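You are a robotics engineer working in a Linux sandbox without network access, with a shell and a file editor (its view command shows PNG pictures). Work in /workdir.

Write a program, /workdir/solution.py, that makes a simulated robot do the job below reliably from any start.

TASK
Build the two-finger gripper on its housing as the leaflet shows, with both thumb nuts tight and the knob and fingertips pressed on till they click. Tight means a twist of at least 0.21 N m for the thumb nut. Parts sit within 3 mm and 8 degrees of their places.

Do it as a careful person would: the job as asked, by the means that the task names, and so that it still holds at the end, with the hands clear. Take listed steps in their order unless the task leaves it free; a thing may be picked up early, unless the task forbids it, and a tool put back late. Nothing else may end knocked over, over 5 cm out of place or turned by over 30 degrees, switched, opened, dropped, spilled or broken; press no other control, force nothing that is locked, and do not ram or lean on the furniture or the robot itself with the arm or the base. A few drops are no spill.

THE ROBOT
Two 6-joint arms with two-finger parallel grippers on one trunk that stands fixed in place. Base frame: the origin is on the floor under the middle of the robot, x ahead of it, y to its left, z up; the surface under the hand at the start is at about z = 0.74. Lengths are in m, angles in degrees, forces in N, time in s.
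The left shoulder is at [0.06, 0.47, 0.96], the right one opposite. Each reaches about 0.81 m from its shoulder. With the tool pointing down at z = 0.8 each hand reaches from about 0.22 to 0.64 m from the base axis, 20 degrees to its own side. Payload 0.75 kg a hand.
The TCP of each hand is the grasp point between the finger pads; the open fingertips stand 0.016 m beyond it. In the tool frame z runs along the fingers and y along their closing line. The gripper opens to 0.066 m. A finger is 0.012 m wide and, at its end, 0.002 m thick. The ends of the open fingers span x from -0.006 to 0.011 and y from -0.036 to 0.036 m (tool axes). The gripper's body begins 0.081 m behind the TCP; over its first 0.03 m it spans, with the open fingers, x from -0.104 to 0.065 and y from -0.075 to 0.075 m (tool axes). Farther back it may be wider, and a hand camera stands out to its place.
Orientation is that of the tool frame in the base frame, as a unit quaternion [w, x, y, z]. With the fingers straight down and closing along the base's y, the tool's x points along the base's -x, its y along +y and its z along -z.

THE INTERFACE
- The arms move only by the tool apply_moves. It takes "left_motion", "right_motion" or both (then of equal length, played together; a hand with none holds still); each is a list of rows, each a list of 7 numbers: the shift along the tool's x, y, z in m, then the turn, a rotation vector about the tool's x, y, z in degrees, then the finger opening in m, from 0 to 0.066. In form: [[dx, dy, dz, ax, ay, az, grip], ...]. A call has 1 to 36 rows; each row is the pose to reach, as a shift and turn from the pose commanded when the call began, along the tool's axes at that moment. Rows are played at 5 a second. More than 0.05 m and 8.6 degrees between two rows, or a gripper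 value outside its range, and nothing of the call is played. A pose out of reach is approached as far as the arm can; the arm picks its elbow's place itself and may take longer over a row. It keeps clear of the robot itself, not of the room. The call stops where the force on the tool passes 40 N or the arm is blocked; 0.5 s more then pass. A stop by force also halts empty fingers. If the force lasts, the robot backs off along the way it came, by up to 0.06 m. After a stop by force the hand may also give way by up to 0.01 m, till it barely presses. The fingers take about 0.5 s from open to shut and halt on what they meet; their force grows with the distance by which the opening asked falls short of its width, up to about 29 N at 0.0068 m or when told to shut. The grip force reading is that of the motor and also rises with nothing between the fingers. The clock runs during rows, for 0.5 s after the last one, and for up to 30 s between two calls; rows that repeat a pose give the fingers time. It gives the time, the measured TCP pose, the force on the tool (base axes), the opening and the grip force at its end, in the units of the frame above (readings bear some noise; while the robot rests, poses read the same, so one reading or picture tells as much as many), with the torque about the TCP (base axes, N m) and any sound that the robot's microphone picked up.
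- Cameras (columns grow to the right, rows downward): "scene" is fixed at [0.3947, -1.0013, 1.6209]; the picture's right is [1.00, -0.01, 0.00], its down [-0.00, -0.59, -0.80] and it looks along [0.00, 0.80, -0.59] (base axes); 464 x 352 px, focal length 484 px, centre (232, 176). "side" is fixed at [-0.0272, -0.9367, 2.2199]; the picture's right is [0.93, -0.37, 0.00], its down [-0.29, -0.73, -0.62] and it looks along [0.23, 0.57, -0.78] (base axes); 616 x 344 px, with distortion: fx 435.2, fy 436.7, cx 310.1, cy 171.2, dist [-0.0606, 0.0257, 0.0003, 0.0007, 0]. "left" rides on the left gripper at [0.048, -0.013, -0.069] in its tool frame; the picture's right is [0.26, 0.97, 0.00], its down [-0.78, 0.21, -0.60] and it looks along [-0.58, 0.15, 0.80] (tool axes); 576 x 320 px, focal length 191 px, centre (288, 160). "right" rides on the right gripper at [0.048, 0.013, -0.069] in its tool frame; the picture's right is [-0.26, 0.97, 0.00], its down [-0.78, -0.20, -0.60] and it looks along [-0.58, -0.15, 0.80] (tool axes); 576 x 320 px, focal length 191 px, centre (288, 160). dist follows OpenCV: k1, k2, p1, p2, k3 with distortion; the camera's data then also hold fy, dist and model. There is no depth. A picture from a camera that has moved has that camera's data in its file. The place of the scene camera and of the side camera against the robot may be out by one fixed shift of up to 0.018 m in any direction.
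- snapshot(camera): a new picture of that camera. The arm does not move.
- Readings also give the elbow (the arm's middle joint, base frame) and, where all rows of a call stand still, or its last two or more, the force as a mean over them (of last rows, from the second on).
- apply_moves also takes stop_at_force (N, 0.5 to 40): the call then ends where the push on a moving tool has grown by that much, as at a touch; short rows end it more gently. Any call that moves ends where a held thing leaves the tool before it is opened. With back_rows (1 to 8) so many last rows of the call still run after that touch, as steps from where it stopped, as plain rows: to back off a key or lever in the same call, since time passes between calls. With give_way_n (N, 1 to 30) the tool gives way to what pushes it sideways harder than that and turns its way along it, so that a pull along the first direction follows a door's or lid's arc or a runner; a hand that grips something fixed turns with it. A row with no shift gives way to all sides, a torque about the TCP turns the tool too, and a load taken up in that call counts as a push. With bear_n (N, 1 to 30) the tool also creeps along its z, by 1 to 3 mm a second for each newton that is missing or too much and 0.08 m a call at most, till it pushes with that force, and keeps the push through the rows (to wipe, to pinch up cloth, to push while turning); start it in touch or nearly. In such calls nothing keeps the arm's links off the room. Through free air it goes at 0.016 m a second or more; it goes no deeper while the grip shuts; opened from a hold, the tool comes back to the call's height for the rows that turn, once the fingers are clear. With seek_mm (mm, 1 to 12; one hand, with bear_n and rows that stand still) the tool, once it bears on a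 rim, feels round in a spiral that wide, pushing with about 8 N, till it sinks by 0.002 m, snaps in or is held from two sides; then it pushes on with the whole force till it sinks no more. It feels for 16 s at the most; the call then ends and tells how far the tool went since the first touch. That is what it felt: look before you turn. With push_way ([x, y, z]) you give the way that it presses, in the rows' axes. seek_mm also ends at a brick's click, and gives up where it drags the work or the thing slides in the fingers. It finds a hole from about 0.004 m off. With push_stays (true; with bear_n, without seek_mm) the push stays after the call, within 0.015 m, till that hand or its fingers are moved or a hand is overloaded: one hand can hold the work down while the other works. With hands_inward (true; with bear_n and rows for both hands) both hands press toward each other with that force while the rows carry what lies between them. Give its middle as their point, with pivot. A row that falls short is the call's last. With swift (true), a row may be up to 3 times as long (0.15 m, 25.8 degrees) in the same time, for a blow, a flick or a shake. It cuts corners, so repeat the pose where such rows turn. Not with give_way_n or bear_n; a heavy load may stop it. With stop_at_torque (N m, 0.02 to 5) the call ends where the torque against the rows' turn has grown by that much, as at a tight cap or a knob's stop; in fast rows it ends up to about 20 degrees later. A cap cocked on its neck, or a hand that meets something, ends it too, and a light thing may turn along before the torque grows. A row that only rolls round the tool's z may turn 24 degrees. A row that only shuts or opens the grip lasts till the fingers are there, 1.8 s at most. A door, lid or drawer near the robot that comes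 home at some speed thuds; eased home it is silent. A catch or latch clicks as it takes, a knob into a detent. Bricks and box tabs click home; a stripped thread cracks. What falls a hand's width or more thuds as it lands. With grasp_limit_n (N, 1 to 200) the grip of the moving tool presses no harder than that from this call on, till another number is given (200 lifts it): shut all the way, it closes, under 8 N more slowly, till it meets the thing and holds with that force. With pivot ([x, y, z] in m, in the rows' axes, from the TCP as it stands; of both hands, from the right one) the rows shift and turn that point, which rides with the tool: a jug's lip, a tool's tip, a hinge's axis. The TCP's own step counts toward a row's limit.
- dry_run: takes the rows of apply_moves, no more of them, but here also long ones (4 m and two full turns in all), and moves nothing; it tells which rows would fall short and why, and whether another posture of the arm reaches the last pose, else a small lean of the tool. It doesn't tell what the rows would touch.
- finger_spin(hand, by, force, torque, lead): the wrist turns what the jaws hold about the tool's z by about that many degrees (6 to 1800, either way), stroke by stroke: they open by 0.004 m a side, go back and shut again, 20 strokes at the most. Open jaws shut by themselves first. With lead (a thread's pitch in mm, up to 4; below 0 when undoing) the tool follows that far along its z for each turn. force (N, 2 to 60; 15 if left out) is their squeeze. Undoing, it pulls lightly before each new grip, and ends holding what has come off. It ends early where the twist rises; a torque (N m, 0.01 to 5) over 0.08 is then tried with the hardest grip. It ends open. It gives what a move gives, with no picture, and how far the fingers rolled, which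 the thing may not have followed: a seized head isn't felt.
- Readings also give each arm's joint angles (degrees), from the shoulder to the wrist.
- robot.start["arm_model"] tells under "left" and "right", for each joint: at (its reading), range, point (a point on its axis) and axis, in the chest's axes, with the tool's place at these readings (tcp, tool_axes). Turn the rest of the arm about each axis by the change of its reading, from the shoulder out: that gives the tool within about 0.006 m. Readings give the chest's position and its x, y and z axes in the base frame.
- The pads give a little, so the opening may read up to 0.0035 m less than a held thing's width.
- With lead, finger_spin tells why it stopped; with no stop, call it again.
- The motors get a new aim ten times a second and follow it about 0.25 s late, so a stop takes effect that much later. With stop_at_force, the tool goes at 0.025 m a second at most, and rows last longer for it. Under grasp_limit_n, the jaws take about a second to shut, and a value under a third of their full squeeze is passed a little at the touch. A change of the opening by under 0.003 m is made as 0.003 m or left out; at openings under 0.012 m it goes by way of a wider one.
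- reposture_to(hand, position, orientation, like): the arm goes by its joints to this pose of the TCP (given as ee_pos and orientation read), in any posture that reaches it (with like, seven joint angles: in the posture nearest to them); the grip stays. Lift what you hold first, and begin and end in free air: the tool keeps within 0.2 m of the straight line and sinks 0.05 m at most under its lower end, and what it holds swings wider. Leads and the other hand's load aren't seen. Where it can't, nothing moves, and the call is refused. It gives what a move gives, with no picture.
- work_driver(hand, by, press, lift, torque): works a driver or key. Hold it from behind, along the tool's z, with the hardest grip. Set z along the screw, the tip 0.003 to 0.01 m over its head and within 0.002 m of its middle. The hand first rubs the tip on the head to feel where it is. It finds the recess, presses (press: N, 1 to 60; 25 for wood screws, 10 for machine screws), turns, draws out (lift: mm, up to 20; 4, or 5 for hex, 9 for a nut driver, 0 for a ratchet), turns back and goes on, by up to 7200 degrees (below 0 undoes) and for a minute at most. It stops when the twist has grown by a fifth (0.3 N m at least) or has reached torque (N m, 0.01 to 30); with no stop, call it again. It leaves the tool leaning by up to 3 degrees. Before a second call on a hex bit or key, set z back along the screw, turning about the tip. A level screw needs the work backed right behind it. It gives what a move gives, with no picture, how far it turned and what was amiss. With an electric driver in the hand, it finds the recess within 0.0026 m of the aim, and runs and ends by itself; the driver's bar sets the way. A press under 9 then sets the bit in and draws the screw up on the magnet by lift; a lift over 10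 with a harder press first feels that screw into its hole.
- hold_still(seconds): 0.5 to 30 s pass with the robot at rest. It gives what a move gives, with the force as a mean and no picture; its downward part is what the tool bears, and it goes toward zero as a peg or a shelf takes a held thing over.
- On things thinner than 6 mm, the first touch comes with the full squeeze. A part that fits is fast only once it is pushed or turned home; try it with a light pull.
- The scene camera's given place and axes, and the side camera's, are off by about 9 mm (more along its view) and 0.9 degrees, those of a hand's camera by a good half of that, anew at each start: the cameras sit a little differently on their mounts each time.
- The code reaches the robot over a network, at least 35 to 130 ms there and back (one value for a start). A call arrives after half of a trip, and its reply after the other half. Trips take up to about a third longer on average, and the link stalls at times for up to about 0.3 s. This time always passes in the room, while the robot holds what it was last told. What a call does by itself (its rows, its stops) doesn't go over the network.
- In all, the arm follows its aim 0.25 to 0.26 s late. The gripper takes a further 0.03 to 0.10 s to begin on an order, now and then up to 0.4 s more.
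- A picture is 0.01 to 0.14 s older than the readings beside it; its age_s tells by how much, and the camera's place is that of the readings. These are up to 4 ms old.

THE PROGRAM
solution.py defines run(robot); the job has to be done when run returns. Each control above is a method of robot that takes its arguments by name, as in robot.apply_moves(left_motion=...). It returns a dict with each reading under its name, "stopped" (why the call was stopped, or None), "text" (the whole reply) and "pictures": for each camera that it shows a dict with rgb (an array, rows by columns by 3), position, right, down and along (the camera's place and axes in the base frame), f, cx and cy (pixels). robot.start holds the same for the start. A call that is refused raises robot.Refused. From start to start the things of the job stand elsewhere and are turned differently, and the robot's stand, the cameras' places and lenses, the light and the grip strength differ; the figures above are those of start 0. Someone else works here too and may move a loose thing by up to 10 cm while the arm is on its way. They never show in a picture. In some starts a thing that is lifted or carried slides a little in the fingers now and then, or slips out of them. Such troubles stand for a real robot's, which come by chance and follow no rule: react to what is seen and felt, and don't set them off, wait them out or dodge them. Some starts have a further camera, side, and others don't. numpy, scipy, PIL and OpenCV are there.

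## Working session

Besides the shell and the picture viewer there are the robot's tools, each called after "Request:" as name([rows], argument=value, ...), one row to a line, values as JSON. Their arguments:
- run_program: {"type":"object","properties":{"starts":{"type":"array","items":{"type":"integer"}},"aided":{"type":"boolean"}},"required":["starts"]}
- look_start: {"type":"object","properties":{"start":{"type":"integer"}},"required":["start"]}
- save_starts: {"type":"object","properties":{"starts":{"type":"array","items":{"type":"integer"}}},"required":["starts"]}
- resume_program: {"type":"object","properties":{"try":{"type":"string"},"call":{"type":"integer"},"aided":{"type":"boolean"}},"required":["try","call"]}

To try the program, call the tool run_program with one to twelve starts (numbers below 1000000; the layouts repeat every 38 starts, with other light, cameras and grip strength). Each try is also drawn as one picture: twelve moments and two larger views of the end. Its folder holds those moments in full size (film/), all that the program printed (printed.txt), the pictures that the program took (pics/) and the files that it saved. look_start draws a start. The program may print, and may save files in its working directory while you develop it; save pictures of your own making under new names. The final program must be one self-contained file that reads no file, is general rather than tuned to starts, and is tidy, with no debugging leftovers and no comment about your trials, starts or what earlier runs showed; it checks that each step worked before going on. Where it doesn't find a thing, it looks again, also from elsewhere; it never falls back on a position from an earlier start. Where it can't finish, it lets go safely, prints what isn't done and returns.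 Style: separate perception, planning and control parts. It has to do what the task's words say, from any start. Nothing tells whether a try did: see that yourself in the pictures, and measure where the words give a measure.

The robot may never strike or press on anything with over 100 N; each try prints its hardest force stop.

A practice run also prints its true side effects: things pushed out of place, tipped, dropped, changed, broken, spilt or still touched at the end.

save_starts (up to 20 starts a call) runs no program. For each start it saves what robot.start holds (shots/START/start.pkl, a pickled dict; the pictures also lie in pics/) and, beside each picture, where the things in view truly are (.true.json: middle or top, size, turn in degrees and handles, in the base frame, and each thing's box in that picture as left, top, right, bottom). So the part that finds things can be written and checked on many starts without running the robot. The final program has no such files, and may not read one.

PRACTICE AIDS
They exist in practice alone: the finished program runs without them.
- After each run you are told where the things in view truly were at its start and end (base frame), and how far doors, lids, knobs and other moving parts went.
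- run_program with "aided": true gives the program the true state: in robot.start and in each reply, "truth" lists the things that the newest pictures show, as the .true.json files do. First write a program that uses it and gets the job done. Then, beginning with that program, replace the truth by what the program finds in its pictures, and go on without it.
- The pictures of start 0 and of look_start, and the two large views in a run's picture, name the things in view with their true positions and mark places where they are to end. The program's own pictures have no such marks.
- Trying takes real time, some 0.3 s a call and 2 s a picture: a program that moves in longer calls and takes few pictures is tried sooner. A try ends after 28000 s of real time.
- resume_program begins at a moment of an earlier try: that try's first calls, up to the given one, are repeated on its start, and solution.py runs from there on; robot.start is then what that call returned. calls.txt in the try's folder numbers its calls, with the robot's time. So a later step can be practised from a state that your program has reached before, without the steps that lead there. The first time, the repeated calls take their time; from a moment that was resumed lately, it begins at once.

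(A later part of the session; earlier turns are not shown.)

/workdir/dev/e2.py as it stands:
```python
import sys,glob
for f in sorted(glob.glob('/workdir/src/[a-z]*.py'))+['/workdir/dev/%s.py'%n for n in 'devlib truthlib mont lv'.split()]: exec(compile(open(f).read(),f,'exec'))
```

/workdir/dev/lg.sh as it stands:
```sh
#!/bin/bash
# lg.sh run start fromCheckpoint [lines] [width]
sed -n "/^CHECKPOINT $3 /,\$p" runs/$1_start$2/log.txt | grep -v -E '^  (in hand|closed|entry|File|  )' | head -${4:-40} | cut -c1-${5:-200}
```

Request:
run_program(starts=[6,7,25,26,27,38,39,40,41,42,43,46])

```text
start 6: the program ran to its end; ended at 1600 s after 1177 calls; force stops 0; side effects: none; picture: runs/031_start6/film.png
truly, at the start (base frame, m): gripper housing middle [0.454, 0.13, 0.792], turned -85.0 degrees; motor middle [0.313, 0.387, 0.772], turned 123.0 degrees; driver board middle [0.448, 0.519, 0.756], turned 148.0 degrees; capacitor middle [0.343, 0.323, 0.756], turned 168.0 degrees; rack guide middle [0.43, 0.337, 0.755], turned -111.0 degrees; gripper cover middle [0.569, 0.383, 0.744], turned 74.0 degrees; pinion middle [0.547, -0.156, 0.76], turned 158.0 degrees; guide bush middle [0.551, 0.064, 0.748], turned 93.0 degrees; dowel pin middle [0.285, -0.017, 0.753], turned -32.0 degrees; toothed rack middle [0.434, -0.088, 0.76], turned 81.0 degrees; thick washer middle [0.304, 0.093, 0.766], turned -88.0 degrees; gripper finger middle [0.638, 0.061, 0.772], turned 13.0 degrees; dowel pin middle [0.36, 0.13, 0.753], turned 11.0 degrees; toothed rack middle [0.544, -0.305, 0.76], turned 108.0 degrees; thick washer middle [0.306, 0.047, 0.766], turned -88.0 degrees; gripper finger middle [0.525, -0.084, 0.772], turned -13.0 degrees
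truly, at the end (base frame, m): gripper housing middle [0.453, 0.13, 0.792], turned -86.0 degrees; motor middle [0.453, 0.13, 0.799], turned 83.0 degrees; driver board middle [0.451, 0.16, 0.79], turned 94.0 degrees; capacitor middle [0.455, 0.1, 0.79], turned 128.0 degrees; rack guide middle [0.453, 0.13, 0.809], turned 94.0 degrees; gripper cover middle [0.453, 0.13, 0.828], turned -86.0 degrees; guide bush middle [0.453, 0.13, 0.833], turned 58.0 degrees; toothed rack middle [0.445, 0.13, 0.831], turned 94.0 degrees; thick washer middle [0.457, 0.067, 0.834], turned -71.0 degrees; gripper finger middle [0.451, 0.155, 0.866], turned 94.0 degrees; toothed rack middle [0.46, 0.132, 0.831], turned -86.0 degrees; thick washer middle [0.448, 0.193, 0.834], turned -26.0 degrees; gripper finger middle [0.454, 0.107, 0.866], turned -86.0 degrees; pinion knob middle [0.453, 0.131, 0.85], turned -173.0 degrees; thumb nut middle [0.457, 0.067, 0.848], turned 19.0 degrees; fingertip middle [0.453, 0.114, 0.897], turned -86.0 degrees

start 7: the program ran to its end; ended at 1502 s after 1143 calls; force stops 0; side effects: none; picture: runs/031_start7/film.png
truly, at the start (base frame, m): gripper housing middle [0.499, -0.081, 0.792], turned -88.0 degrees; motor middle [0.356, -0.151, 0.772], turned -147.0 degrees; driver board middle [0.545, 0.36, 0.756], turned 18.0 degrees; capacitor middle [0.658, 0.105, 0.756], turned 99.0 degrees; rack guide middle [0.355, 0.227, 0.755], turned -96.0 degrees; gripper cover middle [0.526, 0.206, 0.744], turned -179.0 degrees; pinion middle [0.548, -0.242, 0.76], turned 91.0 degrees; guide bush middle [0.466, -0.221, 0.748], turned 33.0 degrees; dowel pin middle [0.455, 0.333, 0.753], turned 169.0 degrees; toothed rack middle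 [0.489, 0.077, 0.76], turned 112.0 degrees; thick washer middle [0.359, -0.03, 0.766], turned -88.0 degrees; gripper finger middle [0.633, -0.132, 0.772], turned 3.0 degrees; dowel pin middle [0.558, 0.075, 0.753], turned -154.0 degrees; toothed rack middle [0.438, -0.353, 0.76], turned -133.0 degrees; thick washer middle [0.361, -0.076, 0.766], turned -88.0 degrees; gripper finger middle [0.442, -0.278, 0.772], turned -179.0 degrees
truly, at the end (base frame, m): gripper housing middle [0.498, -0.081, 0.792], turned -88.0 degrees; motor middle [0.498, -0.081, 0.799], turned -144.0 degrees; driver board middle [0.497, -0.05, 0.79], turned 92.0 degrees; capacitor middle [0.499, -0.111, 0.79], turned 85.0 degrees; rack guide middle [0.498, -0.081, 0.809], turned -88.0 degrees; gripper cover middle [0.498, -0.081, 0.828], turned 92.0 degrees; pinion middle [0.498, -0.081, 0.831], turned 116.0 degrees; guide bush middle [0.498, -0.081, 0.833], turned 50.0 degrees; toothed rack middle [0.491, -0.08, 0.831], turned 92.0 degrees; thick washer middle [0.496, -0.018, 0.834], turned -58.0 degrees; gripper finger middle [0.497, -0.055, 0.866], turned 92.0 degrees; dowel pin middle [0.514, -0.03, 0.794], turned -167.0 degrees; toothed rack middle [0.506, -0.081, 0.831], turned -88.0 degrees; thick washer middle [0.5, -0.144, 0.834], turned -118.0 degrees; gripper finger middle [0.499, -0.106, 0.866], turned -88.0 degrees; pinion knob middle [0.498, -0.081, 0.85], turned 157.0 degrees

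start 25: the program ran to its end; ended at 1371 s after 989 calls; force stops 0; side effects: none; picture: runs/031_start25/film.png
truly, at the start (base frame, m): gripper housing middle [0.374, 0.121, 0.792], turned -80.0 degrees; motor middle [0.354, -0.044, 0.772], turned -31.0 degrees; driver board middle [0.232, 0.392, 0.756], turned -105.0 degrees; capacitor middle [0.345, 0.271, 0.756], turned -169.0 degrees; rack guide middle [0.376, 0.444, 0.755], turned 107.0 degrees; gripper cover middle [0.533, 0.32, 0.744], turned -88.0 degrees; pinion middle [0.25, -0.053, 0.76], turned 2.0 degrees; guide bush middle [0.228, -0.242, 0.748], turned -18.0 degrees; dowel pin middle [0.42, 0.288, 0.753], turned 68.0 degrees; toothed rack middle [0.204, 0.09, 0.76], turned 88.0 degrees; thick washer middle [0.265, 0.083, 0.766], turned -89.0 degrees; gripper finger middle [0.485, -0.061, 0.772], turned 118.0 degrees; dowel pin middle [0.307, 0.301, 0.753], turned -142.0 degrees; toothed rack middle [0.397, -0.179, 0.76], turned 45.0 degrees; thick washer middle [0.266, 0.037, 0.766], turned -89.0 degrees; gripper finger middle [0.41, -0.07, 0.772], turned 97.0 degrees
truly, at the end (base frame, m): gripper housing middle [0.374, 0.12, 0.792], turned -81.0 degrees; motor middle [0.374, 0.12, 0.799], turned -21.0 degrees; driver board middle [0.369, 0.151, 0.79], turned 99.0 degrees; capacitor middle [0.378, 0.091, 0.79], turned 155.0 degrees; rack guide middle [0.374, 0.12, 0.809], turned 99.0 degrees; gripper cover middle [0.374, 0.12, 0.828], turned -81.0 degrees; pinion middle [0.374, 0.12, 0.831], turned -5.0 degrees; guide bush middle [0.374, 0.12, 0.833], turned 66.0 degrees; toothed rack middle [0.381, 0.122, 0.831], turned -80.0 degrees; thick washer middle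 [0.384, 0.058, 0.834], turned -66.0 degrees; gripper finger middle [0.37, 0.145, 0.866], turned 99.0 degrees; thick washer middle [0.364, 0.183, 0.834], turned -66.0 degrees; gripper finger middle [0.378, 0.096, 0.866], turned -80.0 degrees; pinion knob middle [0.374, 0.12, 0.85], turned 157.0 degrees; thumb nut middle [0.384, 0.058, 0.848], turned 163.0 degrees; fingertip middle [0.377, 0.103, 0.897], turned 99.0 degrees

start 26: the program ran to its end; ended at 1809 s after 1351 calls; force stops 1, the hardest at 40 N; side effects: none; picture: runs/031_start26/film.png
truly, at the start (base frame, m): gripper housing middle [0.494, -0.067, 0.792], turned -88.0 degrees; motor middle [0.613, -0.164, 0.772], turned 113.0 degrees; driver board middle [0.318, 0.142, 0.756], turned -143.0 degrees; capacitor middle [0.509, 0.063, 0.756], turned -155.0 degrees; rack guide middle [0.402, 0.355, 0.755], turned 0.0 degrees; gripper cover middle [0.577, 0.287, 0.744], turned -174.0 degrees; pinion middle [0.405, 0.146, 0.76], turned -42.0 degrees; guide bush middle [0.471, -0.438, 0.748], turned -164.0 degrees; dowel pin middle [0.29, -0.051, 0.753], turned 8.0 degrees; toothed rack middle [0.584, 0.122, 0.76], turned -82.0 degrees; thick washer middle [0.404, -0.059, 0.766], turned -89.0 degrees; gripper finger middle [0.573, -0.323, 0.772], turned 88.0 degrees; dowel pin middle [0.468, 0.25, 0.753], turned -67.0 degrees; toothed rack middle [0.431, -0.245, 0.76], turned -86.0 degrees; thick washer middle [0.405, -0.105, 0.766], turned -89.0 degrees; gripper finger middle [0.601, 0.029, 0.772], turned 151.0 degrees
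truly, at the end (base frame, m): gripper housing middle [0.493, -0.059, 0.792], turned -89.0 degrees; motor middle [0.493, -0.059, 0.799], turned 144.0 degrees; driver board middle [0.492, -0.029, 0.79], turned -89.0 degrees; capacitor middle [0.494, -0.088, 0.79], turned -171.0 degrees; rack guide middle [0.493, -0.059, 0.809], turned -88.0 degrees; gripper cover middle [0.492, -0.059, 0.828], turned 91.0 degrees; pinion middle [0.493, -0.059, 0.831], turned -167.0 degrees; guide bush middle [0.493, -0.059, 0.833], turned -163.0 degrees; dowel pin middle [0.476, -0.109, 0.794], turned -82.0 degrees; toothed rack middle [0.486, -0.059, 0.831], turned 91.0 degrees; thick washer middle [0.491, 0.003, 0.834], turned -74.0 degrees; gripper finger middle [0.494, -0.084, 0.866], turned -89.0 degrees; dowel pin middle [0.51, -0.009, 0.794], turned -34.0 degrees; toothed rack middle [0.501, -0.059, 0.831], turned -89.0 degrees; thick washer middle [0.494, -0.122, 0.834], turned -74.0 degrees; gripper finger middle [0.493, -0.034, 0.866], turned 91.0 degrees

start 27: the program ran to its end; ended at 1392 s after 1128 calls; force stops 0; side effects: none; picture: runs/031_start27/film.png
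truly, at the start (base frame, m): gripper housing middle [0.426, -0.07, 0.792], turned 81.0 degrees; motor middle [0.528, -0.153, 0.772], turned 76.0 degrees; driver board middle [0.268, 0.289, 0.756], turned -117.0 degrees; capacitor middle [0.339, 0.329, 0.756], turned 64.0 degrees; rack guide middle [0.401, 0.202, 0.755], turned 40.0 degrees; gripper cover middle [0.621, 0.249, 0.744], turned 133.0 degrees; pinion middle [0.656, -0.427, 0.76], turned -149.0 degrees; guide bush middle [0.296, -0.201, 0.748], turned 54.0 degrees; dowel pin middle [0.514, -0.094, 0.753], turned -72.0 degrees; toothed rack middle [0.629, -0.247, 0.76], turned -102.0 degrees; thick washer middle [0.281, -0.029, 0.766], turned -99.0 degrees; gripper finger middle [0.453, -0.298, 0.772], turned -95.0 degrees; dowel pin middle [0.596, -0.14, 0.753], turned 143.0 degrees; toothed rack middle [0.461, -0.481, 0.76], turned 139.0 degrees; thick washer middle [0.274, -0.074, 0.766], turned -99.0 degrees; gripper finger middle [0.375, -0.223, 0.772], turned 127.0 degrees
truly, at the end (base frame, m): gripper housing middle [0.425, -0.07, 0.792], turned 82.0 degrees; motor middle [0.425, -0.07, 0.799], turned 109.0 degrees; driver board middle [0.421, -0.1, 0.79], turned -98.0 degrees; capacitor middle [0.429, -0.041, 0.79], turned -95.0 degrees; rack guide middle [0.425, -0.07, 0.809], turned 82.0 degrees; gripper cover middle [0.425, -0.07, 0.828], turned 82.0 degrees; pinion middle [0.425, -0.07, 0.831], turned -97.0 degrees; guide bush middle [0.425, -0.07, 0.833], turned 62.0 degrees; toothed rack middle [0.432, -0.071, 0.831], turned -98.0 degrees; gripper finger middle [0.422, -0.094, 0.866], turned -98.0 degrees; toothed rack middle [0.417, -0.07, 0.831], turned 82.0 degrees; thick washer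 middle [0.416, -0.132, 0.834], turned -128.0 degrees; gripper finger middle [0.428, -0.047, 0.866], turned 82.0 degrees; pinion knob middle [0.425, -0.07, 0.85], turned -5.0 degrees; thumb nut middle [0.416, -0.132, 0.848], turned 160.0 degrees; fingertip middle [0.423, -0.086, 0.896], turned -97.0 degrees

start 38: the program ran to its end; ended at 960 s after 660 calls; force stops 0; side effects: none; picture: runs/031_start38/film.png
truly, at the start (base frame, m): gripper housing middle [0.418, 0.128, 0.792], turned -162.0 degrees; motor middle [0.27, 0.315, 0.772], turned 71.0 degrees; driver board middle [0.555, 0.332, 0.756], turned -167.0 degrees; capacitor middle [0.235, 0.185, 0.756], turned 51.0 degrees; rack guide middle [0.313, 0.436, 0.755], turned -145.0 degrees; gripper cover middle [0.472, 0.342, 0.744], turned -115.0 degrees; pinion middle [0.43, -0.168, 0.76], turned -56.0 degrees; guide bush middle [0.463, -0.274, 0.748], turned 49.0 degrees; dowel pin middle [0.244, 0.126, 0.753], turned 17.0 degrees; toothed rack middle [0.606, -0.286, 0.76], turned -117.0 degrees; thick washer middle [0.268, -0.019, 0.766], turned -94.0 degrees; gripper finger middle [0.205, 0.042, 0.772], turned -136.0 degrees; dowel pin middle [0.317, 0.257, 0.753], turned -46.0 degrees; toothed rack middle [0.292, -0.247, 0.76], turned 130.0 degrees; thick washer middle [0.265, -0.065, 0.766], turned -94.0 degrees; gripper finger middle [0.492, 0.002, 0.772], turned 168.0 degrees
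truly, at the end (base frame, m): gripper housing middle [0.418, 0.128, 0.792], turned -162.0 degrees; motor middle [0.417, 0.127, 0.799], turned 89.0 degrees; driver board middle [0.447, 0.138, 0.79], turned -162.0 degrees; capacitor middle [0.39, 0.118, 0.79], turned -172.0 degrees; rack guide middle [0.418, 0.128, 0.809], turned -162.0 degrees; gripper cover middle [0.418, 0.127, 0.828], turned -162.0 degrees; pinion middle [0.417, 0.127, 0.831], turned -33.0 degrees; guide bush middle [0.417, 0.127, 0.833], turned 124.0 degrees; dowel pin middle [0.471, 0.126, 0.794], turned -86.0 degrees; toothed rack middle [0.415, 0.135, 0.831], turned 17.0 degrees; thick washer middle [0.268, -0.019, 0.766], turned -94.0 degrees; gripper finger middle [0.205, 0.042, 0.772], turned -136.0 degrees; dowel pin middle [0.364, 0.129, 0.794], turned -103.0 degrees; toothed rack middle [0.42, 0.12, 0.831], turned -162.0 degrees; thick washer middle [0.265, -0.065, 0.766], turned -94.0 degrees; gripper finger middle [0.492, 0.002, 0.772], turned 168.0 degrees
FAILED at 12 Setback("the washer can't be reached")

start 39: the program ran to its end; ended at 1372 s after 1072 calls; force stops 0; side effects: none; picture: runs/031_start39/film.png
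truly, at the start (base frame, m): gripper housing middle [0.449, -0.042, 0.792], turned -93.0 degrees; motor middle [0.362, -0.031, 0.772], turned -91.0 degrees; driver board middle [0.314, 0.339, 0.756], turned 170.0 degrees; capacitor middle [0.421, 0.151, 0.756], turned -83.0 degrees; rack guide middle [0.46, 0.284, 0.755], turned -104.0 degrees; gripper cover middle [0.663, 0.32, 0.744], turned 96.0 degrees; pinion middle [0.473, -0.348, 0.76], turned 153.0 degrees; guide bush middle [0.536, -0.148, 0.748], turned 17.0 degrees; dowel pin middle [0.294, -0.173, 0.753], turned 11.0 degrees; toothed rack middle [0.558, -0.41, 0.76], turned 104.0 degrees; thick washer middle [0.276, -0.005, 0.766], turned -105.0 degrees; gripper finger middle [0.439, -0.199, 0.772], turned -113.0 degrees; dowel pin middle [0.24, 0.145, 0.753], turned -148.0 degrees; toothed rack middle [0.592, -0.043, 0.76], turned -90.0 degrees; thick washer middle [0.265, -0.049, 0.766], turned -105.0 degrees; gripper finger middle [0.237, -0.135, 0.772], turned 175.0 degrees
truly, at the end (base frame, m): gripper housing middle [0.449, -0.043, 0.792], turned -93.0 degrees; motor middle [0.449, -0.042, 0.799], turned -94.0 degrees; driver board middle [0.45, -0.012, 0.79], turned -94.0 degrees; capacitor middle [0.448, -0.072, 0.79], turned -175.0 degrees; rack guide middle [0.449, -0.043, 0.809], turned 87.0 degrees; gripper cover middle [0.449, -0.042, 0.828], turned 87.0 degrees; pinion middle [0.449, -0.042, 0.831], turned 165.0 degrees; guide bush middle [0.449, -0.042, 0.833], turned 13.0 degrees; dowel pin middle [0.428, -0.091, 0.794], turned 100.0 degrees; toothed rack middle [0.457, -0.043, 0.831], turned -93.0 degrees; thick washer middle [0.452, 0.02, 0.834], turned -93.0 degrees; gripper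 finger middle [0.448, -0.068, 0.866], turned -93.0 degrees; dowel pin middle [0.469, 0.006, 0.794], turned -60.0 degrees; toothed rack middle [0.442, -0.042, 0.831], turned 87.0 degrees; thick washer middle [0.446, -0.105, 0.834], turned -123.0 degrees; gripper finger middle [0.451, -0.018, 0.866], turned 87.0 degrees

start 40: the program ran to its end; ended at 1394 s after 1096 calls; force stops 0; side effects: none; picture: runs/031_start40/film.png
truly, at the start (base frame, m): gripper housing middle [0.461, -0.05, 0.792], turned -89.0 degrees; motor middle [0.312, 0.282, 0.772], turned 21.0 degrees; driver board middle [0.423, 0.354, 0.756], turned -72.0 degrees; capacitor middle [0.35, 0.228, 0.756], turned 175.0 degrees; rack guide middle [0.439, 0.166, 0.755], turned -83.0 degrees; gripper cover middle [0.572, 0.178, 0.744], turned 72.0 degrees; pinion middle [0.601, -0.311, 0.76], turned -177.0 degrees; guide bush middle [0.5, -0.197, 0.748], turned 145.0 degrees; dowel pin middle [0.239, -0.142, 0.753], turned 117.0 degrees; toothed rack middle [0.348, -0.355, 0.76], turned 115.0 degrees; thick washer middle [0.303, -0.079, 0.766], turned -86.0 degrees; gripper finger middle [0.363, -0.092, 0.772], turned 42.0 degrees; dowel pin middle [0.557, -0.032, 0.753], turned -83.0 degrees; toothed rack middle [0.512, -0.317, 0.76], turned 131.0 degrees; thick washer middle [0.306, -0.124, 0.766], turned -86.0 degrees; gripper finger middle [0.375, -0.248, 0.772], turned 66.0 degrees
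truly, at the end (base frame, m): gripper housing middle [0.461, -0.05, 0.792], turned -89.0 degrees; motor middle [0.462, -0.049, 0.799], turned -98.0 degrees; driver board middle [0.461, -0.019, 0.79], turned -89.0 degrees; capacitor middle [0.462, -0.079, 0.79], turned -93.0 degrees; rack guide middle [0.462, -0.05, 0.809], turned -89.0 degrees; gripper cover middle [0.461, -0.05, 0.828], turned 91.0 degrees; pinion middle [0.462, -0.049, 0.831], turned -166.0 degrees; guide bush middle [0.462, -0.05, 0.833], turned 166.0 degrees; dowel pin middle [0.445, -0.1, 0.794], turned -78.0 degrees; toothed rack middle [0.454, -0.05, 0.831], turned 91.0 degrees; thick washer middle [0.463, -0.113, 0.834], turned -134.0 degrees; gripper finger middle [0.461, -0.025, 0.866], turned 91.0 degrees; dowel pin middle [0.479, 0.0, 0.794], turned -67.0 degrees; toothed rack middle [0.469, -0.049, 0.831], turned -89.0 degrees; thick washer middle [0.461, 0.013, 0.834], turned -120.0 degrees; gripper finger middle [0.462, -0.074, 0.866], turned -89.0 degrees

start 41: the program ran to its end; ended at 1430 s after 1088 calls; force stops 0; side effects: none; picture: runs/031_start41/film.png
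truly, at the start (base frame, m): gripper housing middle [0.465, 0.021, 0.792], turned -91.0 degrees; motor middle [0.343, 0.157, 0.772], turned 1.0 degrees; driver board middle [0.272, 0.356, 0.756], turned 159.0 degrees; capacitor middle [0.255, 0.123, 0.756], turned -136.0 degrees; rack guide middle [0.472, 0.187, 0.755], turned -4.0 degrees; gripper cover middle [0.535, 0.35, 0.744], turned 90.0 degrees; pinion middle [0.335, -0.137, 0.76], turned 78.0 degrees; guide bush middle [0.609, -0.188, 0.748], turned -69.0 degrees; dowel pin middle [0.277, 0.248, 0.753], turned -7.0 degrees; toothed rack middle [0.443, -0.245, 0.76], turned 18.0 degrees; thick washer middle [0.314, 0.003, 0.766], turned -90.0 degrees; gripper finger middle [0.243, 0.046, 0.772], turned -54.0 degrees; dowel pin middle [0.281, -0.144, 0.753], turned -98.0 degrees; toothed rack middle [0.599, -0.118, 0.76], turned 157.0 degrees; thick washer middle [0.314, -0.043, 0.766], turned -90.0 degrees; gripper finger middle [0.464, -0.127, 0.772], turned 176.0 degrees
truly, at the end (base frame, m): gripper housing middle [0.465, 0.021, 0.792], turned -91.0 degrees; motor middle [0.465, 0.021, 0.799], turned 30.0 degrees; driver board middle [0.466, 0.052, 0.79], turned -92.0 degrees; capacitor middle [0.464, -0.008, 0.79], turned -62.0 degrees; rack guide middle [0.465, 0.021, 0.809], turned -91.0 degrees; gripper cover middle [0.465, 0.022, 0.828], turned 89.0 degrees; pinion middle [0.465, 0.022, 0.831], turned 37.0 degrees; guide bush middle [0.465, 0.022, 0.833], turned -43.0 degrees; dowel pin middle [0.484, 0.071, 0.794], turned -81.0 degrees; toothed rack middle [0.472, 0.022, 0.831], turned -92.0 degrees; thick washer middle [0.466, 0.084, 0.834], turned -61.0 degrees; gripper finger middle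 [0.464, -0.002, 0.866], turned -91.0 degrees; dowel pin middle [0.446, -0.028, 0.794], turned 20.0 degrees; toothed rack middle [0.458, 0.022, 0.831], turned 88.0 degrees; thick washer middle [0.463, -0.041, 0.834], turned -107.0 degrees; gripper finger middle [0.466, 0.046, 0.866], turned 89.0 degrees

start 42: the program ran to its end; ended at 1249 s after 971 calls; force stops 0; side effects: none; picture: runs/031_start42/film.png
truly, at the start (base frame, m): gripper housing middle [0.38, -0.055, 0.792], turned 86.0 degrees; motor middle [0.402, 0.367, 0.772], turned -4.0 degrees; driver board middle [0.343, 0.096, 0.756], turned 62.0 degrees; capacitor middle [0.596, 0.313, 0.756], turned 61.0 degrees; rack guide middle [0.309, 0.222, 0.755], turned 57.0 degrees; gripper cover middle [0.519, 0.253, 0.744], turned -95.0 degrees; pinion middle [0.571, -0.399, 0.76], turned -103.0 degrees; guide bush middle [0.468, -0.15, 0.748], turned 36.0 degrees; dowel pin middle [0.577, 0.036, 0.753], turned -47.0 degrees; toothed rack middle [0.245, -0.166, 0.76], turned 124.0 degrees; thick washer middle [0.242, -0.017, 0.766], turned -101.0 degrees; gripper finger middle [0.295, -0.375, 0.772], turned 71.0 degrees; dowel pin middle [0.369, 0.41, 0.753], turned 25.0 degrees; toothed rack middle [0.39, -0.251, 0.76], turned 77.0 degrees; thick washer middle [0.233, -0.062, 0.766], turned -101.0 degrees; gripper finger middle [0.218, -0.347, 0.772], turned -6.0 degrees
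truly, at the end (base frame, m): gripper housing middle [0.38, -0.055, 0.792], turned 86.0 degrees; motor middle [0.38, -0.055, 0.799], turned -114.0 degrees; driver board middle [0.378, -0.086, 0.79], turned 86.0 degrees; capacitor middle [0.382, -0.025, 0.79], turned 13.0 degrees; rack guide middle [0.38, -0.055, 0.809], turned -94.0 degrees; gripper cover middle [0.38, -0.055, 0.828], turned -94.0 degrees; pinion middle [0.38, -0.055, 0.831], turned -46.0 degrees; guide bush middle [0.38, -0.055, 0.833], turned 64.0 degrees; dowel pin middle [0.359, -0.103, 0.794], turned -97.0 degrees; toothed rack middle [0.387, -0.057, 0.831], turned -94.0 degrees; thick washer middle [0.384, 0.008, 0.834], turned 10.0 degrees; gripper finger middle [0.382, -0.029, 0.866], turned 86.0 degrees; dowel pin middle [0.401, -0.006, 0.794], turned 92.0 degrees; toothed rack middle [0.373, -0.054, 0.831], turned 86.0 degrees; thick washer middle [0.375, -0.118, 0.834], turned 146.0 degrees; gripper finger middle [0.378, -0.081, 0.866], turned -94.0 degrees

start 43: the program ran to its end; ended at 1609 s after 1214 calls; force stops 0; side effects: none; picture: runs/031_start43/film.png
truly, at the start (base frame, m): gripper housing middle [0.468, 0.001, 0.792], turned 105.0 degrees; motor middle [0.234, 0.205, 0.772], turned 131.0 degrees; driver board middle [0.331, 0.274, 0.756], turned -35.0 degrees; capacitor middle [0.318, 0.18, 0.756], turned -172.0 degrees; rack guide middle [0.369, 0.456, 0.755], turned 154.0 degrees; gripper cover middle [0.49, 0.225, 0.744], turned -173.0 degrees; pinion middle [0.331, -0.032, 0.76], turned -35.0 degrees; guide bush middle [0.207, -0.159, 0.748], turned 10.0 degrees; dowel pin middle [0.547, 0.165, 0.753], turned -59.0 degrees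; toothed rack middle [0.429, -0.308, 0.76], turned -12.0 degrees; thick washer middle [0.248, -0.03, 0.766], turned -79.0 degrees; gripper finger middle [0.513, -0.292, 0.772], turned -3.0 degrees; dowel pin middle [0.317, 0.029, 0.753], turned -132.0 degrees; toothed rack middle [0.475, -0.233, 0.76], turned 27.0 degrees; thick washer middle [0.257, -0.076, 0.766], turned -79.0 degrees; gripper finger middle [0.351, -0.226, 0.772], turned -115.0 degrees
truly, at the end (base frame, m): gripper housing middle [0.479, -0.014, 0.792], turned 106.0 degrees; motor middle [0.479, -0.015, 0.799], turned -138.0 degrees; rack guide middle [0.479, -0.014, 0.809], turned -74.0 degrees; gripper cover middle [0.479, -0.015, 0.828], turned 106.0 degrees; pinion middle [0.479, -0.014, 0.831], turned -48.0 degrees; toothed rack middle [0.486, -0.012, 0.831], turned -74.0 degrees; gripper finger middle [0.472, 0.009, 0.866], turned 106.0 degrees; dowel pin middle [0.483, 0.039, 0.794], turned -87.0 degrees; toothed rack middle [0.472, -0.017, 0.831], turned 106.0 degrees; thick washer middle [0.496, -0.075, 0.834], turned -90.0 degrees; gripper finger middle [0.486, -0.038, 0.866], turned -74.0 degrees; pinion knob middle [0.479, -0.014, 0.85], turned 39.0 degrees; thumb nut middle [0.496, -0.075, 0.848], turned 104.0 degrees; fingertip middle [0.484, -0.031, 0.897], turned -75.0 degrees; thumb nut middle [0.462, 0.046, 0.848], turned -32.0 degrees; fingertip middle [0.474, 0.003, 0.897], turned 106.0 degrees

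start 46: the program ran to its end; ended at 1614 s after 1278 calls; force stops 0; side effects: none; picture: runs/031_start46/film.png
truly, at the start (base frame, m): gripper housing middle [0.477, 0.063, 0.792], turned 6.0 degrees; motor middle [0.532, -0.077, 0.772], turned 157.0 degrees; driver board middle [0.313, 0.102, 0.756], turned 146.0 degrees; capacitor middle [0.47, 0.296, 0.756], turned -157.0 degrees; rack guide middle [0.377, 0.316, 0.755], turned -80.0 degrees; gripper cover middle [0.556, 0.226, 0.744], turned -113.0 degrees; pinion middle [0.494, -0.167, 0.76], turned 87.0 degrees; guide bush middle [0.324, -0.294, 0.748], turned -129.0 degrees; dowel pin middle [0.368, -0.281, 0.753], turned 118.0 degrees; toothed rack middle [0.429, -0.047, 0.76], turned 153.0 degrees; thick washer middle [0.264, -0.114, 0.766], turned -92.0 degrees; gripper finger middle [0.27, -0.309, 0.772], turned 109.0 degrees; dowel pin middle [0.46, -0.127, 0.753], turned 67.0 degrees; toothed rack middle [0.597, -0.241, 0.76], turned 166.0 degrees; thick washer middle [0.263, -0.16, 0.766], turned -92.0 degrees; gripper finger middle [0.416, -0.2, 0.772], turned -123.0 degrees
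truly, at the end (base frame, m): gripper housing middle [0.476, 0.068, 0.792], turned 6.0 degrees; motor middle [0.477, 0.069, 0.799], turned -134.0 degrees; driver board middle [0.446, 0.065, 0.79], turned -175.0 degrees; capacitor middle [0.506, 0.072, 0.79], turned -180.0 degrees; rack guide middle [0.477, 0.069, 0.809], turned 6.0 degrees; gripper cover middle [0.477, 0.069, 0.828], turned 6.0 degrees; pinion middle [0.477, 0.069, 0.831], turned 159.0 degrees; guide bush middle [0.477, 0.069, 0.833], turned 141.0 degrees; dowel pin middle [0.425, 0.081, 0.794], turned 19.0 degrees; toothed rack middle [0.477, 0.062, 0.831], turned -174.0 degrees; thick washer middle [0.539, 0.076, 0.834], turned -39.0 degrees; gripper finger middle [0.501, 0.072, 0.866], turned 7.0 degrees; dowel pin middle [0.528, 0.056, 0.794], turned 150.0 degrees; toothed rack middle [0.476, 0.076, 0.831], turned 7.0 degrees; thick washer middle [0.414, 0.062, 0.834], turned -174.0 degrees; gripper finger middle [0.451, 0.067, 0.866], turned -173.0 degrees
```

```bash
cd /workdir; python3 dev/sum.py 031 '!,SLID,LEFT,THUD,seek,q' | cut -c1-900; for s in 6 7 25 26 27 39 40 41 42 43 46; do echo $s $(grep -h -E 'OVERHANG|centre' runs/031_start$s/log.txt | tr -s ' ' | tr '\n' ';'); done
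```

```text
== 031_start6 ['END 20 real 3345 s, cpu 352 s']
  3 dowel pin L0 cant 0 0 seek
  8 MOVE rack R0 cant 0 0 rack L0 cant 0 0 !something beside rack is not rack L0 cant 0 0 D0.7
  9 cover L0 cant 0 0 LEFT !cover slipped out of fingers cover L0 cant 0 0
  10 guide bush L8 cant 0 0 seek
  12 washer L8 cant 0 0 SLID(0.48>0.79 -0.8,0.0,10) D6.8 D1.5
  17 MOVE finger L36 cant 10 10 finger L0 cant 0 0 SLID(0.55>0.75 -0.0,3.8,-3) D0.6
  19 MOVE fingertip R0 cant 0 0 fingertip L0 cant 0 0 SLID(0.64>0.76 -0.2,1.0,10)
== 031_start7 ['END 20 real 3289 s, cpu 341 s']
  4 dowel pin L29 cant 0 0 q-1.00
  5 MOVE rack guide L0 cant 0 0 !rack guide is not where it w MOVE rack guide L0 cant 0 0 rack guide R-36 cant 0 0
== 031_start25 ['END 20 real 3112 s, cpu 360 s']
  5 rack guide L0 cant 0 0 seek
== 031_start26 ['END 20 real 3403 s, cpu 238 s']
  1 MOVE capacitor L8 cant 0 0 capacitor R8 cant 0 0 seek
  4 dowel pin L22 cant 0 0 seek
  5 MOVE knob R43 cant 0 0 !hand was stopped on its way MOVE knob R43 cant 0 0 MOVE rack guide L0 cant 0 0 rack guide R15 cant 0 0 seek SLID(0.46>0.79 -0.1,-0.5,-6) D58.7 seek D49.3 seek D49.3 seek D49.0 seek SLID(0.47>0.79 -0.3,-1.1,5) D56.9 seek D49.1 !rack guide did not go in rack guide R8 cant 0 0 seek SLID(0.43>0.79 -0.1,-0.5,6
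  9 MOVE cover L0 cant 0 0 cover R15 cant 0 0 LEFT !cover slipped out of fingers cover R15 cant 0 0
== 031_start27 ['END 20 real 2965 s, cpu 210 s']
  2 motor R8 cant 0 0 seek
  4 dowel pin R22 cant 0 0 seek
  9 cover L29 cant 0 0 seek
  19 fingertip R-8 cant 0 0 SLID(0.63>0.78 -0.6,-0.3,4)
== 031_start38 ['END 12 real 2151 s, cpu 375 s']
  12 washer L0 cant 0 0 !washer is not where it was washer L0 cant 0 0 !washer is not where it was washer L22 cant 0 0 !washer is not where it was !washer can't be reached
== 031_start39 ['END 20 real 2969 s, cpu 233 s']
  1 capacitor L29 cant 0 0 seek
  3 dowel pin R0 cant 0 0 seek
  18 fingertip R8 cant 0 0 SLID(0.66>0.78 -0.6,0.8,7)
== 031_start40 ['END 20 real 3032 s, cpu 228 s']
  5 MOVE thumb nut L43 cant 0 0 MOVE rack guide L0 cant 0 0 rack guide R15 cant 0 0 LEFT !rack guide slipped out of fi rack guide R15 cant 0 0
  10 guide bush R8 cant 0 0 seek
== 031_start41 ['END 20 real 2884 s, cpu 216 s']
  4 dowel pin L8 cant 0 0 seek
  7 rack R-15 cant 0 0 SLID(0.56>0.66 -0.7,2.4,-7) D0.3
== 031_start42 ['END 20 real 3045 s, cpu 350 s']
  1 capacitor L8 cant 0 0 seek
  18 fingertip R0 cant 0 0 seek
== 031_start43 ['END 20 real 3148 s, cpu 184 s']
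  5 rack guide L-15 cant 0 0 seek SLID(0.54>0.69 0.6,-0.6,6) D43.1 seek SLID(0.59>0.72 -0.9,-0.0,5) D66.8 SLID(0.44>0.69 0.4,-0.2,-14) seek SLID(0.46>0.71 -0.2,-0.4,-10) D80.7 seek SLID(0.47>0.73 0.3,-0.3,-10) D44.8 !rack guide has shifted too f rack guide L-22 cant 0 0
  10 guide bush R22 cant 0 0 !guide bush is not where it w guide bush R22 cant 0 0
== 031_start46 ['END 20 real 3160 s, cpu 199 s']
  1 capacitor L8 cant 0 0 !capacitor is not where it wa capacitor L8 cant 0 0
  3 dowel pin R36 cant 0 0 seek
  11 knob R29 cant 0 0 seek SLID(0.37>0.74 -0.8,-5.1,-41) D15.6 !knob has shifted too far in  knob L29 cant 0 0
6 centre 1.1 -> 0.9; centre -0.1 -> -0.1; centre 0.8 -> -0.3; centre 0.5 -> 0.5; centre -0.5 -> -0.5; centre -0.5 -> -0.5; OVERHANG -1.4; OVERHANG -0.1;
7 centre -0.4 -> -0.4; centre -0.9 -> -0.8; centre -0.2 -> -0.2; centre -0.6 -> -0.6; centre -0.4 -> -0.4; centre -1.0 -> -0.5; OVERHANG -0.0; OVERHANG -0.9;
25 centre 0.8 -> 0.7; centre 1.3 -> -0.1; centre 1.9 -> 1.5; centre 0.4 -> 0.4; centre 1.9 -> 0.7; centre -0.5 -> -0.5; OVERHANG 0.2; OVERHANG -0.2;
26 centre -0.4 -> -0.4; centre 0.2 -> 0.2; centre -0.5 -> -0.5; centre -0.5 -> -0.5; centre -0.0 -> -0.0; centre -0.1 -> -0.1; OVERHANG -0.3; OVERHANG -0.4;
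27 centre 0.9 -> 0.7; centre -0.2 -> -0.2; centre 0.5 -> 0.5; centre 0.5 -> 0.5; centre 1.1 -> 0.8; centre 0.4 -> 0.4; OVERHANG -1.4; OVERHANG 1.5;
39 centre -0.8 -> -0.1; centre -0.1 -> -0.1; centre 0.1 -> 0.1; centre -0.0 -> -0.0; centre 0.6 -> 0.2; centre -0.9 -> -0.2; OVERHANG 0.3; OVERHANG 0.1;
40 centre -0.1 -> -0.1; centre -1.1 -> -0.4; centre -1.3 -> -1.0; centre 0.1 -> 0.1; centre -0.1 -> -0.1; centre 0.3 -> 0.3; OVERHANG -0.3; OVERHANG 0.2;
41 centre 0.3 -> 0.3; centre 0.8 -> -0.2; centre -0.9 -> -0.5; centre 0.5 -> 0.5; centre 0.6 -> 0.3; centre 0.0 -> 0.0; OVERHANG -0.6; OVERHANG -0.3;
42 centre 1.1 -> 0.2; centre 0.7 -> 0.4; centre -0.5 -> -0.5; centre 0.2 -> 0.2; centre 0.9 -> 0.4; centre -0.4 -> -0.4; OVERHANG 0.6; OVERHANG -2.2; centre -1.9 -> -0.9; OVERHANG -1.2;
43 centre -0.1 -> -0.1; centre -0.3 -> -0.3; centre -0.3 -> -0.3; centre 0.3 -> 0.3; centre -1.1 -> 0.2; centre 0.2 -> 0.2; OVERHANG -0.7; OVERHANG 0.0;
46 centre 0.7 -> -0.4; centre 1.4 -> 1.1; centre 0.9 -> 0.9; centre 0.6 -> 0.6; centre 1.4 -> 0.1; centre 0.1 -> 0.1; OVERHANG 0.4; OVERHANG -0.2;
```

```bash
cd /workdir; tail -40 runs/031_start38/log.txt | cut -c1-220; cat dev/e4.py
```

```text
  enter washer 0.32 0.35/40 0.29/45 0.44/16
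  again washer 16 e0.43 c0.29 [298.96  42.  ] True
REFOUND washer False [ 20.78 -18.72 -14.41]
INSTALL washer left lean 22 cant 0 0 w 0.023 cost 9.0 t 872
  see #157 [-0.68  0.4  -0.96] 
SETBACK the washer is not where it was
  find washer 8 e0.29 c0.30 [205.52  73.97] 7 e0.28 c0.32 [249.52  55.17]
  again washer 8 e0.27 c0.26 [210.32  60.85] False
  enter washer 0.32 0.30/40 0.25/42 0.15/29 0.47/38 0.69/8 0.39/33
  again washer 12 e0.31 c0.29 [276.24  91.57] False
  enter washer 0.54 0.54/28 0.60/47 0.34/24 0.54/27 0.53/19 0.56/21
REFOUND washer False [65.24 47.44  9.49]
SETBACK the washer can't be reached
SETBACK the washer can't be reached
SETBACK the washer can't be reached
SETBACK the washer can't be reached
SETBACK the washer can't be reached
SETBACK the washer can't be reached
Traceback (most recent call last):
  File "solution.py", line 2720, in run
    try: job.build()
         ~~~~~~~~~^^
  File "solution.py", line 2278, in build
    self.persist(self.complete, seat)
    ~~~~~~~~~~~~^^^^^^^^^^^^^^^^^^^^^
  File "solution.py", line 2295, in persist
    raise setback
  File "solution.py", line 2290, in persist
    return step(seat)
  File "solution.py", line 2315, in complete
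    self.fit(seat, *self.fetch(seat))
                    ~~~~~~~~~~^^^^^^
  File "solution.py", line 2363, in fetch
    part, self.plan, direct = (*early, False) if early else self.choose(seat, parts, rise)
                                                            ~~~~~~~~~~~^^^^^^^^^^^^^^^^^^^
  File "solution.py", line 2412, in choose
    raise Setback(f"the {kind.name} can't be reached")
<run_path>.Setback: the washer can't be reached

END 12 real 2151 s, cpu 375 s
exec(open('/workdir/dev/e2.py').read())
exec(open('/workdir/dev/hooks.py').read())
TK['fingertip']=FINGERTIP
class FakeRobot: pass
def job_at(run,done):
    return revive(FakeRobot(),[c for c in pickle.load(open('/workdir/runs/%s/check.pkl'%run,'rb')) if c['done']==done][0])
def plan_map(bodies,extra=(),S=1100):
    im=np.full((int(.7*S),int(1.3*S),3),235,np.uint8); px=lambda p:np.c_[(0.65-p[:,1])*S,(0.8-p[:,0])*S].round().astype(np.int32)
    for sh,T in bodies:
        for so in sh.solids: cv2.polylines(im,[cv2.convexHull(px(carry(T,so.corners)))],True,(0,0,0),1)
    for side in SHOULDERS: cv2.circle(im,tuple(px(SHOULDERS[side][None])[0].tolist()),int(.592*S),(0,150,0),1)
    for p in extra:
        for u in px(np.array(p).reshape(-1,3)): cv2.circle(im,tuple(u.tolist()),1,(255,0,0),-1)
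    return im
```

```bash
cd /workdir; dev/lg.sh 031 38 12 45 200; grep -n -i 'washer' runs/031_start38/log.txt | head -12 | cut -c1-200; cat dev/pv2.py
```

```text
CHECKPOINT 12 call 586
INSTALL washer left lean 0 cant 0 0 w 0.023 cost 0.4 t 772
  see #138 [-0.63  0.13  0.33] housing 0.68
SETBACK the washer is not where it was
  find washer 13 e0.54 c0.48 [213.76  39.07] 12 e0.62 c0.39 [213.68 -19.89]
  again washer 11 e0.59 c0.32 [212.32  36.99] True
REFOUND washer False [-62.51  22.7  -23.99]
INSTALL washer left lean 0 cant 0 0 w 0.023 cost 0.4 t 817
  see #146 [-0.25  0.44 -0.13] housing 0.66
SETBACK the washer is not where it was
  find washer 11 e0.60 c0.15 [216.16  43.28] 11 e0.57 c0.52 [212.8  -20.48]
  again washer 10 e0.37 c0.31 [206.32  61.12] True
  enter washer 0.32 0.35/40 0.29/45 0.44/16
  again washer 16 e0.43 c0.29 [298.96  42.  ] True
REFOUND washer False [ 20.78 -18.72 -14.41]
INSTALL washer left lean 22 cant 0 0 w 0.023 cost 9.0 t 872
  see #157 [-0.68  0.4  -0.96] 
SETBACK the washer is not where it was
  find washer 8 e0.29 c0.30 [205.52  73.97] 7 e0.28 c0.32 [249.52  55.17]
  again washer 8 e0.27 c0.26 [210.32  60.85] False
  enter washer 0.32 0.30/40 0.25/42 0.15/29 0.47/38 0.69/8 0.39/33
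  again washer 12 e0.31 c0.29 [276.24  91.57] False
  enter washer 0.54 0.54/28 0.60/47 0.34/24 0.54/27 0.53/19 0.56/21
REFOUND washer False [65.24 47.44  9.49]
SETBACK the washer can't be reached
SETBACK the washer can't be reached
SETBACK the washer can't be reached
SETBACK the washer can't be reached
SETBACK the washer can't be reached
SETBACK the washer can't be reached
Traceback (most recent call last):
<run_path>.Setback: the washer can't be reached

END 12 real 2151 s, cpu 375 s
1:  enter washer holder 0.50 0.49/192 0.53/225 0.44/156 0.51/243 0.54/173 0.46/121
21:  see #44 [-0.31 -0.15  0.38] washer h 0.41
22:  see #45 [-0.1   0.07  0.27] washer h 0.39
24:  see #46 [ 0.25 -0.13  0.16] washer h 0.42 capacito 0.74
47:  see #56 [-0.46  0.1   0.11] housing 0.69 washer h 0.33
48:  see #57 [-0.05  0.03  0.25] housing 0.71 washer h 0.36
52:  see #59 [ 0.23 -0.27 -0.25] housing 0.72 washer h 0.30 dowel pi 0.74
53:  see #60 [-0.29 -0.06 -0.05] housing 0.66 washer h 0.10 dowel pi 0.73
56:  see #61  housing 0.69 washer h 0.10
59:  find washer holder 97 e0.36 c0.71 [269.82 -12.38]
60:REFOUND washer holder False [ -4.82 -52.66   0.01]
212:INSTALL washer left lean 0 cant 0 0 w 0.023 cost 0.4 t 772
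# pv2.py "[(run,idx),...]" cols S roi over
exec(open('/workdir/dev/e2.py').read())
a=sys.argv; items=eval(a[1]); cols=int(a[2]); S=float(a[3]); roi=eval(a[4]); over=eval(a[5]) if len(a)>5 else True
ims=[];lab=[];C={}
for r,i in items:
    if r not in C: C[r]=loadlog(r)
    for o in ([over] if over!=2 else [False,True]): ims.append(show(C[r][i],S,roi,o)); lab.append('%s %d %s'%(r,i,C[r][i]['tag']))
mont(ims,cols,labels=lab)
```

```bash
cd /workdir; dev/lg.sh 031 26 5 110 260
```

```text
CHECKPOINT 5 call 250
MOVE knob right lean 43 cant 0 0 w 0.022 cost 16.8 t 271
travel stopped stopped in row 5 (left hand): the force on the tool passed its limit at 40 N (the readings are from after the stop) [-5.   3.1 -1.1] 0.0148
SETBACK the hand was stopped on its way
MOVE knob right lean 43 cant 0 0 w 0.022 cost 16.8 t 271
  see #67 [ 0.3  -0.85 -0.63] 
  see #68 [-0.04 -0.18 -0.04] 
  see #69 [-0.16  0.1   0.27] knob 0.66
  see #70 [-0.39  0.55  0.15] knob 0.65
  lower 1.5/1(0.4,0.1)5 1.1/3(0.7,0.7)9 0.9/5(1.0,0.8)12r-1
  see #71 [-0.44 -0.47 -0.74] 
MOVE rack guide left lean 0 cant 0 0 w 0.056 cost 0.1 t 327
  see #72 [0.91 0.94 0.71] 
  see #73 [-0.08  0.05  0.3 ] 
  see #74 [-0.1  -0.08 -0.06] rack gui 0.73
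  see #75 [-1.57 -0.55 -1.66] housing 0.28 rack gui 0.79
  lower 1.5/0(0.4,0.5)2 1.0/2(1.2,-1.2)7 0.9/5(1.3,-1.4)13r4
  see #76 [-0.04 -0.62 -0.39] housing 0.29
INSTALL rack guide right lean 15 cant 0 0 w 0.056 cost 2.4 t 353
  see #77 [-0.32  1.57  0.31] 
  see #78 [ 0.22  0.36 -0.23] 
  see #79 [ 0.09 -0.09 -0.03] rack gui 0.80
  see #80 [ 0.32 -1.12  0.38] rack gui 0.80
  see #81 [-0.01  0.08  0.2 ] rack gui 0.80
  lower 49.8/1(0.1,0.1)5 49.6/3(1.1,0.3)7 49.5/5(1.3,0.3)14r5
  SEEK [-2.08  6.25 42.23  0.91  0.19  1.09] the right tool went since the first touch: [-0.0032, 0.0044, -0.0074] stopped in row 2 (right hand): it sank and bears again, or is held from two side
  lower 50.6/11(0.0,5.6)-3r13 54.7/18(-0.0,1.0)0r-12
  SLID 0.46 0.79 [-0.12 -0.01 -0.53 -0.02 -5.76  0.2 ]
  see #82 [ 0.17 -0.   -0.01] rack gui 0.79
  DOWN [ 1.03 -2.24 58.73  5.92 -0.35 -0.12]
  see #83 [ 0.04  0.07 -0.25] rack gui 0.79
  lower 49.4/0(0.5,-0.3)8 49.5/3(0.7,-0.3)12 49.5/5(0.6,-0.3)10r-1
  SEEK [-0.83  2.97 48.79  0.59 -0.7  -1.01] the right tool went since the first touch: [-0.0028, 0.0015, -0.0005]
  see #84 [-0.04 -0.04  0.32] rack gui 0.79
  DOWN [-1.42  2.54 49.31  0.49 -0.65 -1.09]
  see #85 [-0.12 -0.   -0.21] rack gui 0.80
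  lower 48.9/-0(0.6,0.4)12 49.0/3(0.5,0.4)5 48.9/5(0.7,0.6)8r-1
  SEEK [-1.52  3.59 48.58  0.46 -0.61  0.49] the right tool went since the first touch: [-0.0026, 0.0024, -0.0006]
  see #86 [ 0.22 -0.08  0.46] rack gui 0.79
  DOWN [-1.04  3.14 49.26  0.45 -0.67  0.47]
  see #87 [-0.08  0.   -0.12] rack gui 0.80
  lower 49.6/0(0.1,0.5)0 49.7/3(0.1,0.4)-1 49.3/5(0.5,0.7)6r-4
  SEEK [-0.71  2.4  48.95  0.5  -0.63 -1.14] the right tool went since the first touch: [-0.0028, 0.0011, -0.0005]
  see #88 [ 0.05 -0.04 -0.07] rack gui 0.79
  DOWN [-1.98  1.98 49.01  0.46 -0.64 -1.12]
  see #89 [-0.08  0.01 -0.14] rack gui 0.80
  lower 49.8/0(0.6,-0.9)-2 49.4/2(1.0,-0.4)-0 48.4/4(0.9,0.4)11
  SEEK [ 2.58  7.19 41.9  -2.43 -1.05 -0.06] the right tool went since the first touch: [0.001, 0.0073, -0.0072] stopped in row 2 (right hand): it sank and bears again, or is held from two sides
  lower 53.2/14(2.6,6.4)-2r15
  SLID 0.47 0.79 [-0.28  0.02 -1.06  0.02  5.46  0.14]
  see #90 [-0.03  0.08  0.01] rack gui 0.80
  DOWN [ 1.41  5.64 56.9  -4.48 -0.85 -0.17]
  see #91 [-0.06 -0.13 -0.31] rack gui 0.80
  lower 53.0/3(1.1,0.6)-3 49.2/2(1.0,-0.0)10 49.2/4(1.2,0.3)9r4
  SEEK [ 3.95  4.19 48.52  1.4  -0.64  0.13] the right tool went since the first touch: [0.0025, 0.0029, -0.0005]
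  see #92 [-0.06  0.01  0.29] rack gui 0.77
  DOWN [ 3.35  2.45 49.09  1.07 -0.62  0.11]
SETBACK the rack guide did not go in
  see #93 [-0.93 -0.19  0.45] rack gui 0.78
  lower 2.2/1(0.7,1.3)0 1.4/2(0.6,1.4)3 1.3/5(0.5,1.6)5r-5
  see #94 [ 0.1   0.18 -0.64] 
INSTALL rack guide right lean 8 cant 0 0 w 0.056 cost 3.7 t 556
  see #95 [-0.01  0.22 -0.14] 
  see #96 [ 0.09 -0.03 -0.08] 
  see #97 [-0.22 -0.17  0.11] rack gui 0.80
  see #98 [ 0.7  -0.27  0.35] rack gui 0.80
  see #99 [-0.05 -0.12 -0.3 ] rack gui 0.80
  lower 49.7/0(0.5,0.2)-2 49.1/2(0.8,1.3)7 49.5/5(0.7,1.4)-3r10 49.4/7(-0.0,-0.1)1r-13 49.0/10(0.1,0.0)12r5
  SEEK [ 2.61  9.38 42.06 -0.7  -0.87 -0.07] the right tool went since the first touch: [0.0007, 0.0077, -0.0072] stopped in row 2 (right hand): it sank and bears again, or is held from two sides
  lower 54.5/15(2.0,7.6)-2r14
  SLID 0.43 0.79 [-0.09  0.05 -0.5  -0.04  6.02  0.16]
  see #100 [-0.03  0.1   0.04] rack gui 0.80
  DOWN [ 1.7   3.91 66.11 -5.09 -1.47 -0.42]
  see #101 [ 0.05 -0.11 -0.1 ] rack gui 0.80
  lower 50.8/0(0.0,0.6)0 48.9/1(0.3,0.7)11 48.9/3(0.3,0.7)8
  SEEK [-0.07  1.67 48.6   0.9  -0.9  -2.2 ] the right tool went since the first touch: [-0.0017, 0.0002, -0.0005]
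  see #102 [-0.26  0.02  0.13] rack gui 0.79
  DOWN [-1.04  1.06 48.92  0.72 -0.77 -2.26]
  see #103 [ 0.27 -0.22  0.1 ] rack gui 0.80
  lower 50.7/1(0.6,0.4)0 49.0/2(0.6,1.1)7 49.0/4(0.6,1.2)8r-6
  SEEK [ 2.83  4.55 48.61  0.83 -0.73 -0.69] the right tool went since the first touch: [0.0007, 0.0028, -0.0006]
  see #104 [-0.07  0.1   0.14] rack gui 0.78
  DOWN [ 2.99  3.99 49.03  0.75 -0.7  -0.68]
  see #105 [-0.02 -0.1  -0.08] rack gui 0.79
  lower 49.9/-0(-0.9,-0.5)-1 49.3/2(0.0,0.9)-1 48.7/4(0.6,1.4)9
  SEEK [ 2.81  8.95 42.95  1.06 -0.84  0.25] the right tool went since the first touch: [0.0003, 0.0068, -0.0059] stopped in row 2 (right hand): it sank and bears again, or is held from two sides
  lower 56.4/16(2.1,4.3)-3r12
  SLID 0.41 0.79 [-0.33  0.02 -0.94  0.04  6.54  0.08]
  see #106 [-0.03 -0.02  0.11] rack gui 0.80
  DOWN [-0.03  4.94 66.23 -5.34 -1.34 -0.02]
  see #107 [0.16 0.08 0.01] rack gui 0.79
  lower 50.4/1(-0.2,0.3)1 49.4/3(0.6,1.1)10 49.3/5(0.5,1.0)9r4
  SEEK [ 0.33  6.45 15.66 -1.13 -0.99 -1.17] the right tool went since the first touch: [-0.002, 0.0057, -0.0341] stopped in row 2 (right hand): it sank and bears again, or is held from two sides
  lower 24.6/11(0.1,7.1)-5r11 25.2/15(-1.1,6.3)-3r7
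  see #108 [ 0.09 -0.19 -0.14] rack gui 0.78
  DOWN [-0.83  6.29 29.16  0.4   0.2  -0.47]
  see #109 [0.1  0.08 0.15] rack gui 0.78
  lower 50.3/1(1.3,-0.3)-2 50.0/4(1.1,0.5)2 49.6/6(0.9,1.1)4r-5 49.6/8(-0.0,1.0)3r-8 49.5/12(0.1,0.9)11r1
  SEEK [ 6.67  7.44 49.33  3.1  -2.66  0.93] the right tool went since the first touch: [0.0023, 0.0037, -0.0003]
  SLID 0.52 0.77 [-0.19  0.   -0.66 -0.11  2.74  0.06]
  see #110 [-0.18 -0.17 -0.05] rack gui 0.78
  DOWN [ 4.03  5.28 50.18  0.32 -2.61  0.84]
SETBACK the rack guide did not go in
  see #111 [-0.68  0.34 -0.07] rack gui 0.77
  lower 2.1/-0(-0.0,-0.8)-0 1.2/2(0.9,0.1)2 0.7/4(1.4,1.2)5
  see #112 [ 0.03 -0.02 -0.79] 
INSTALL rack guide right lean 22 cant 0 0 w 0.056 cost 3.8 t 730
  see #113 [0.07 0.32 0.15] 
  see #114 [-0.14  0.01  0.27] 
  see #115 [-0.1  -0.08  0.15] rack gui 0.78
```

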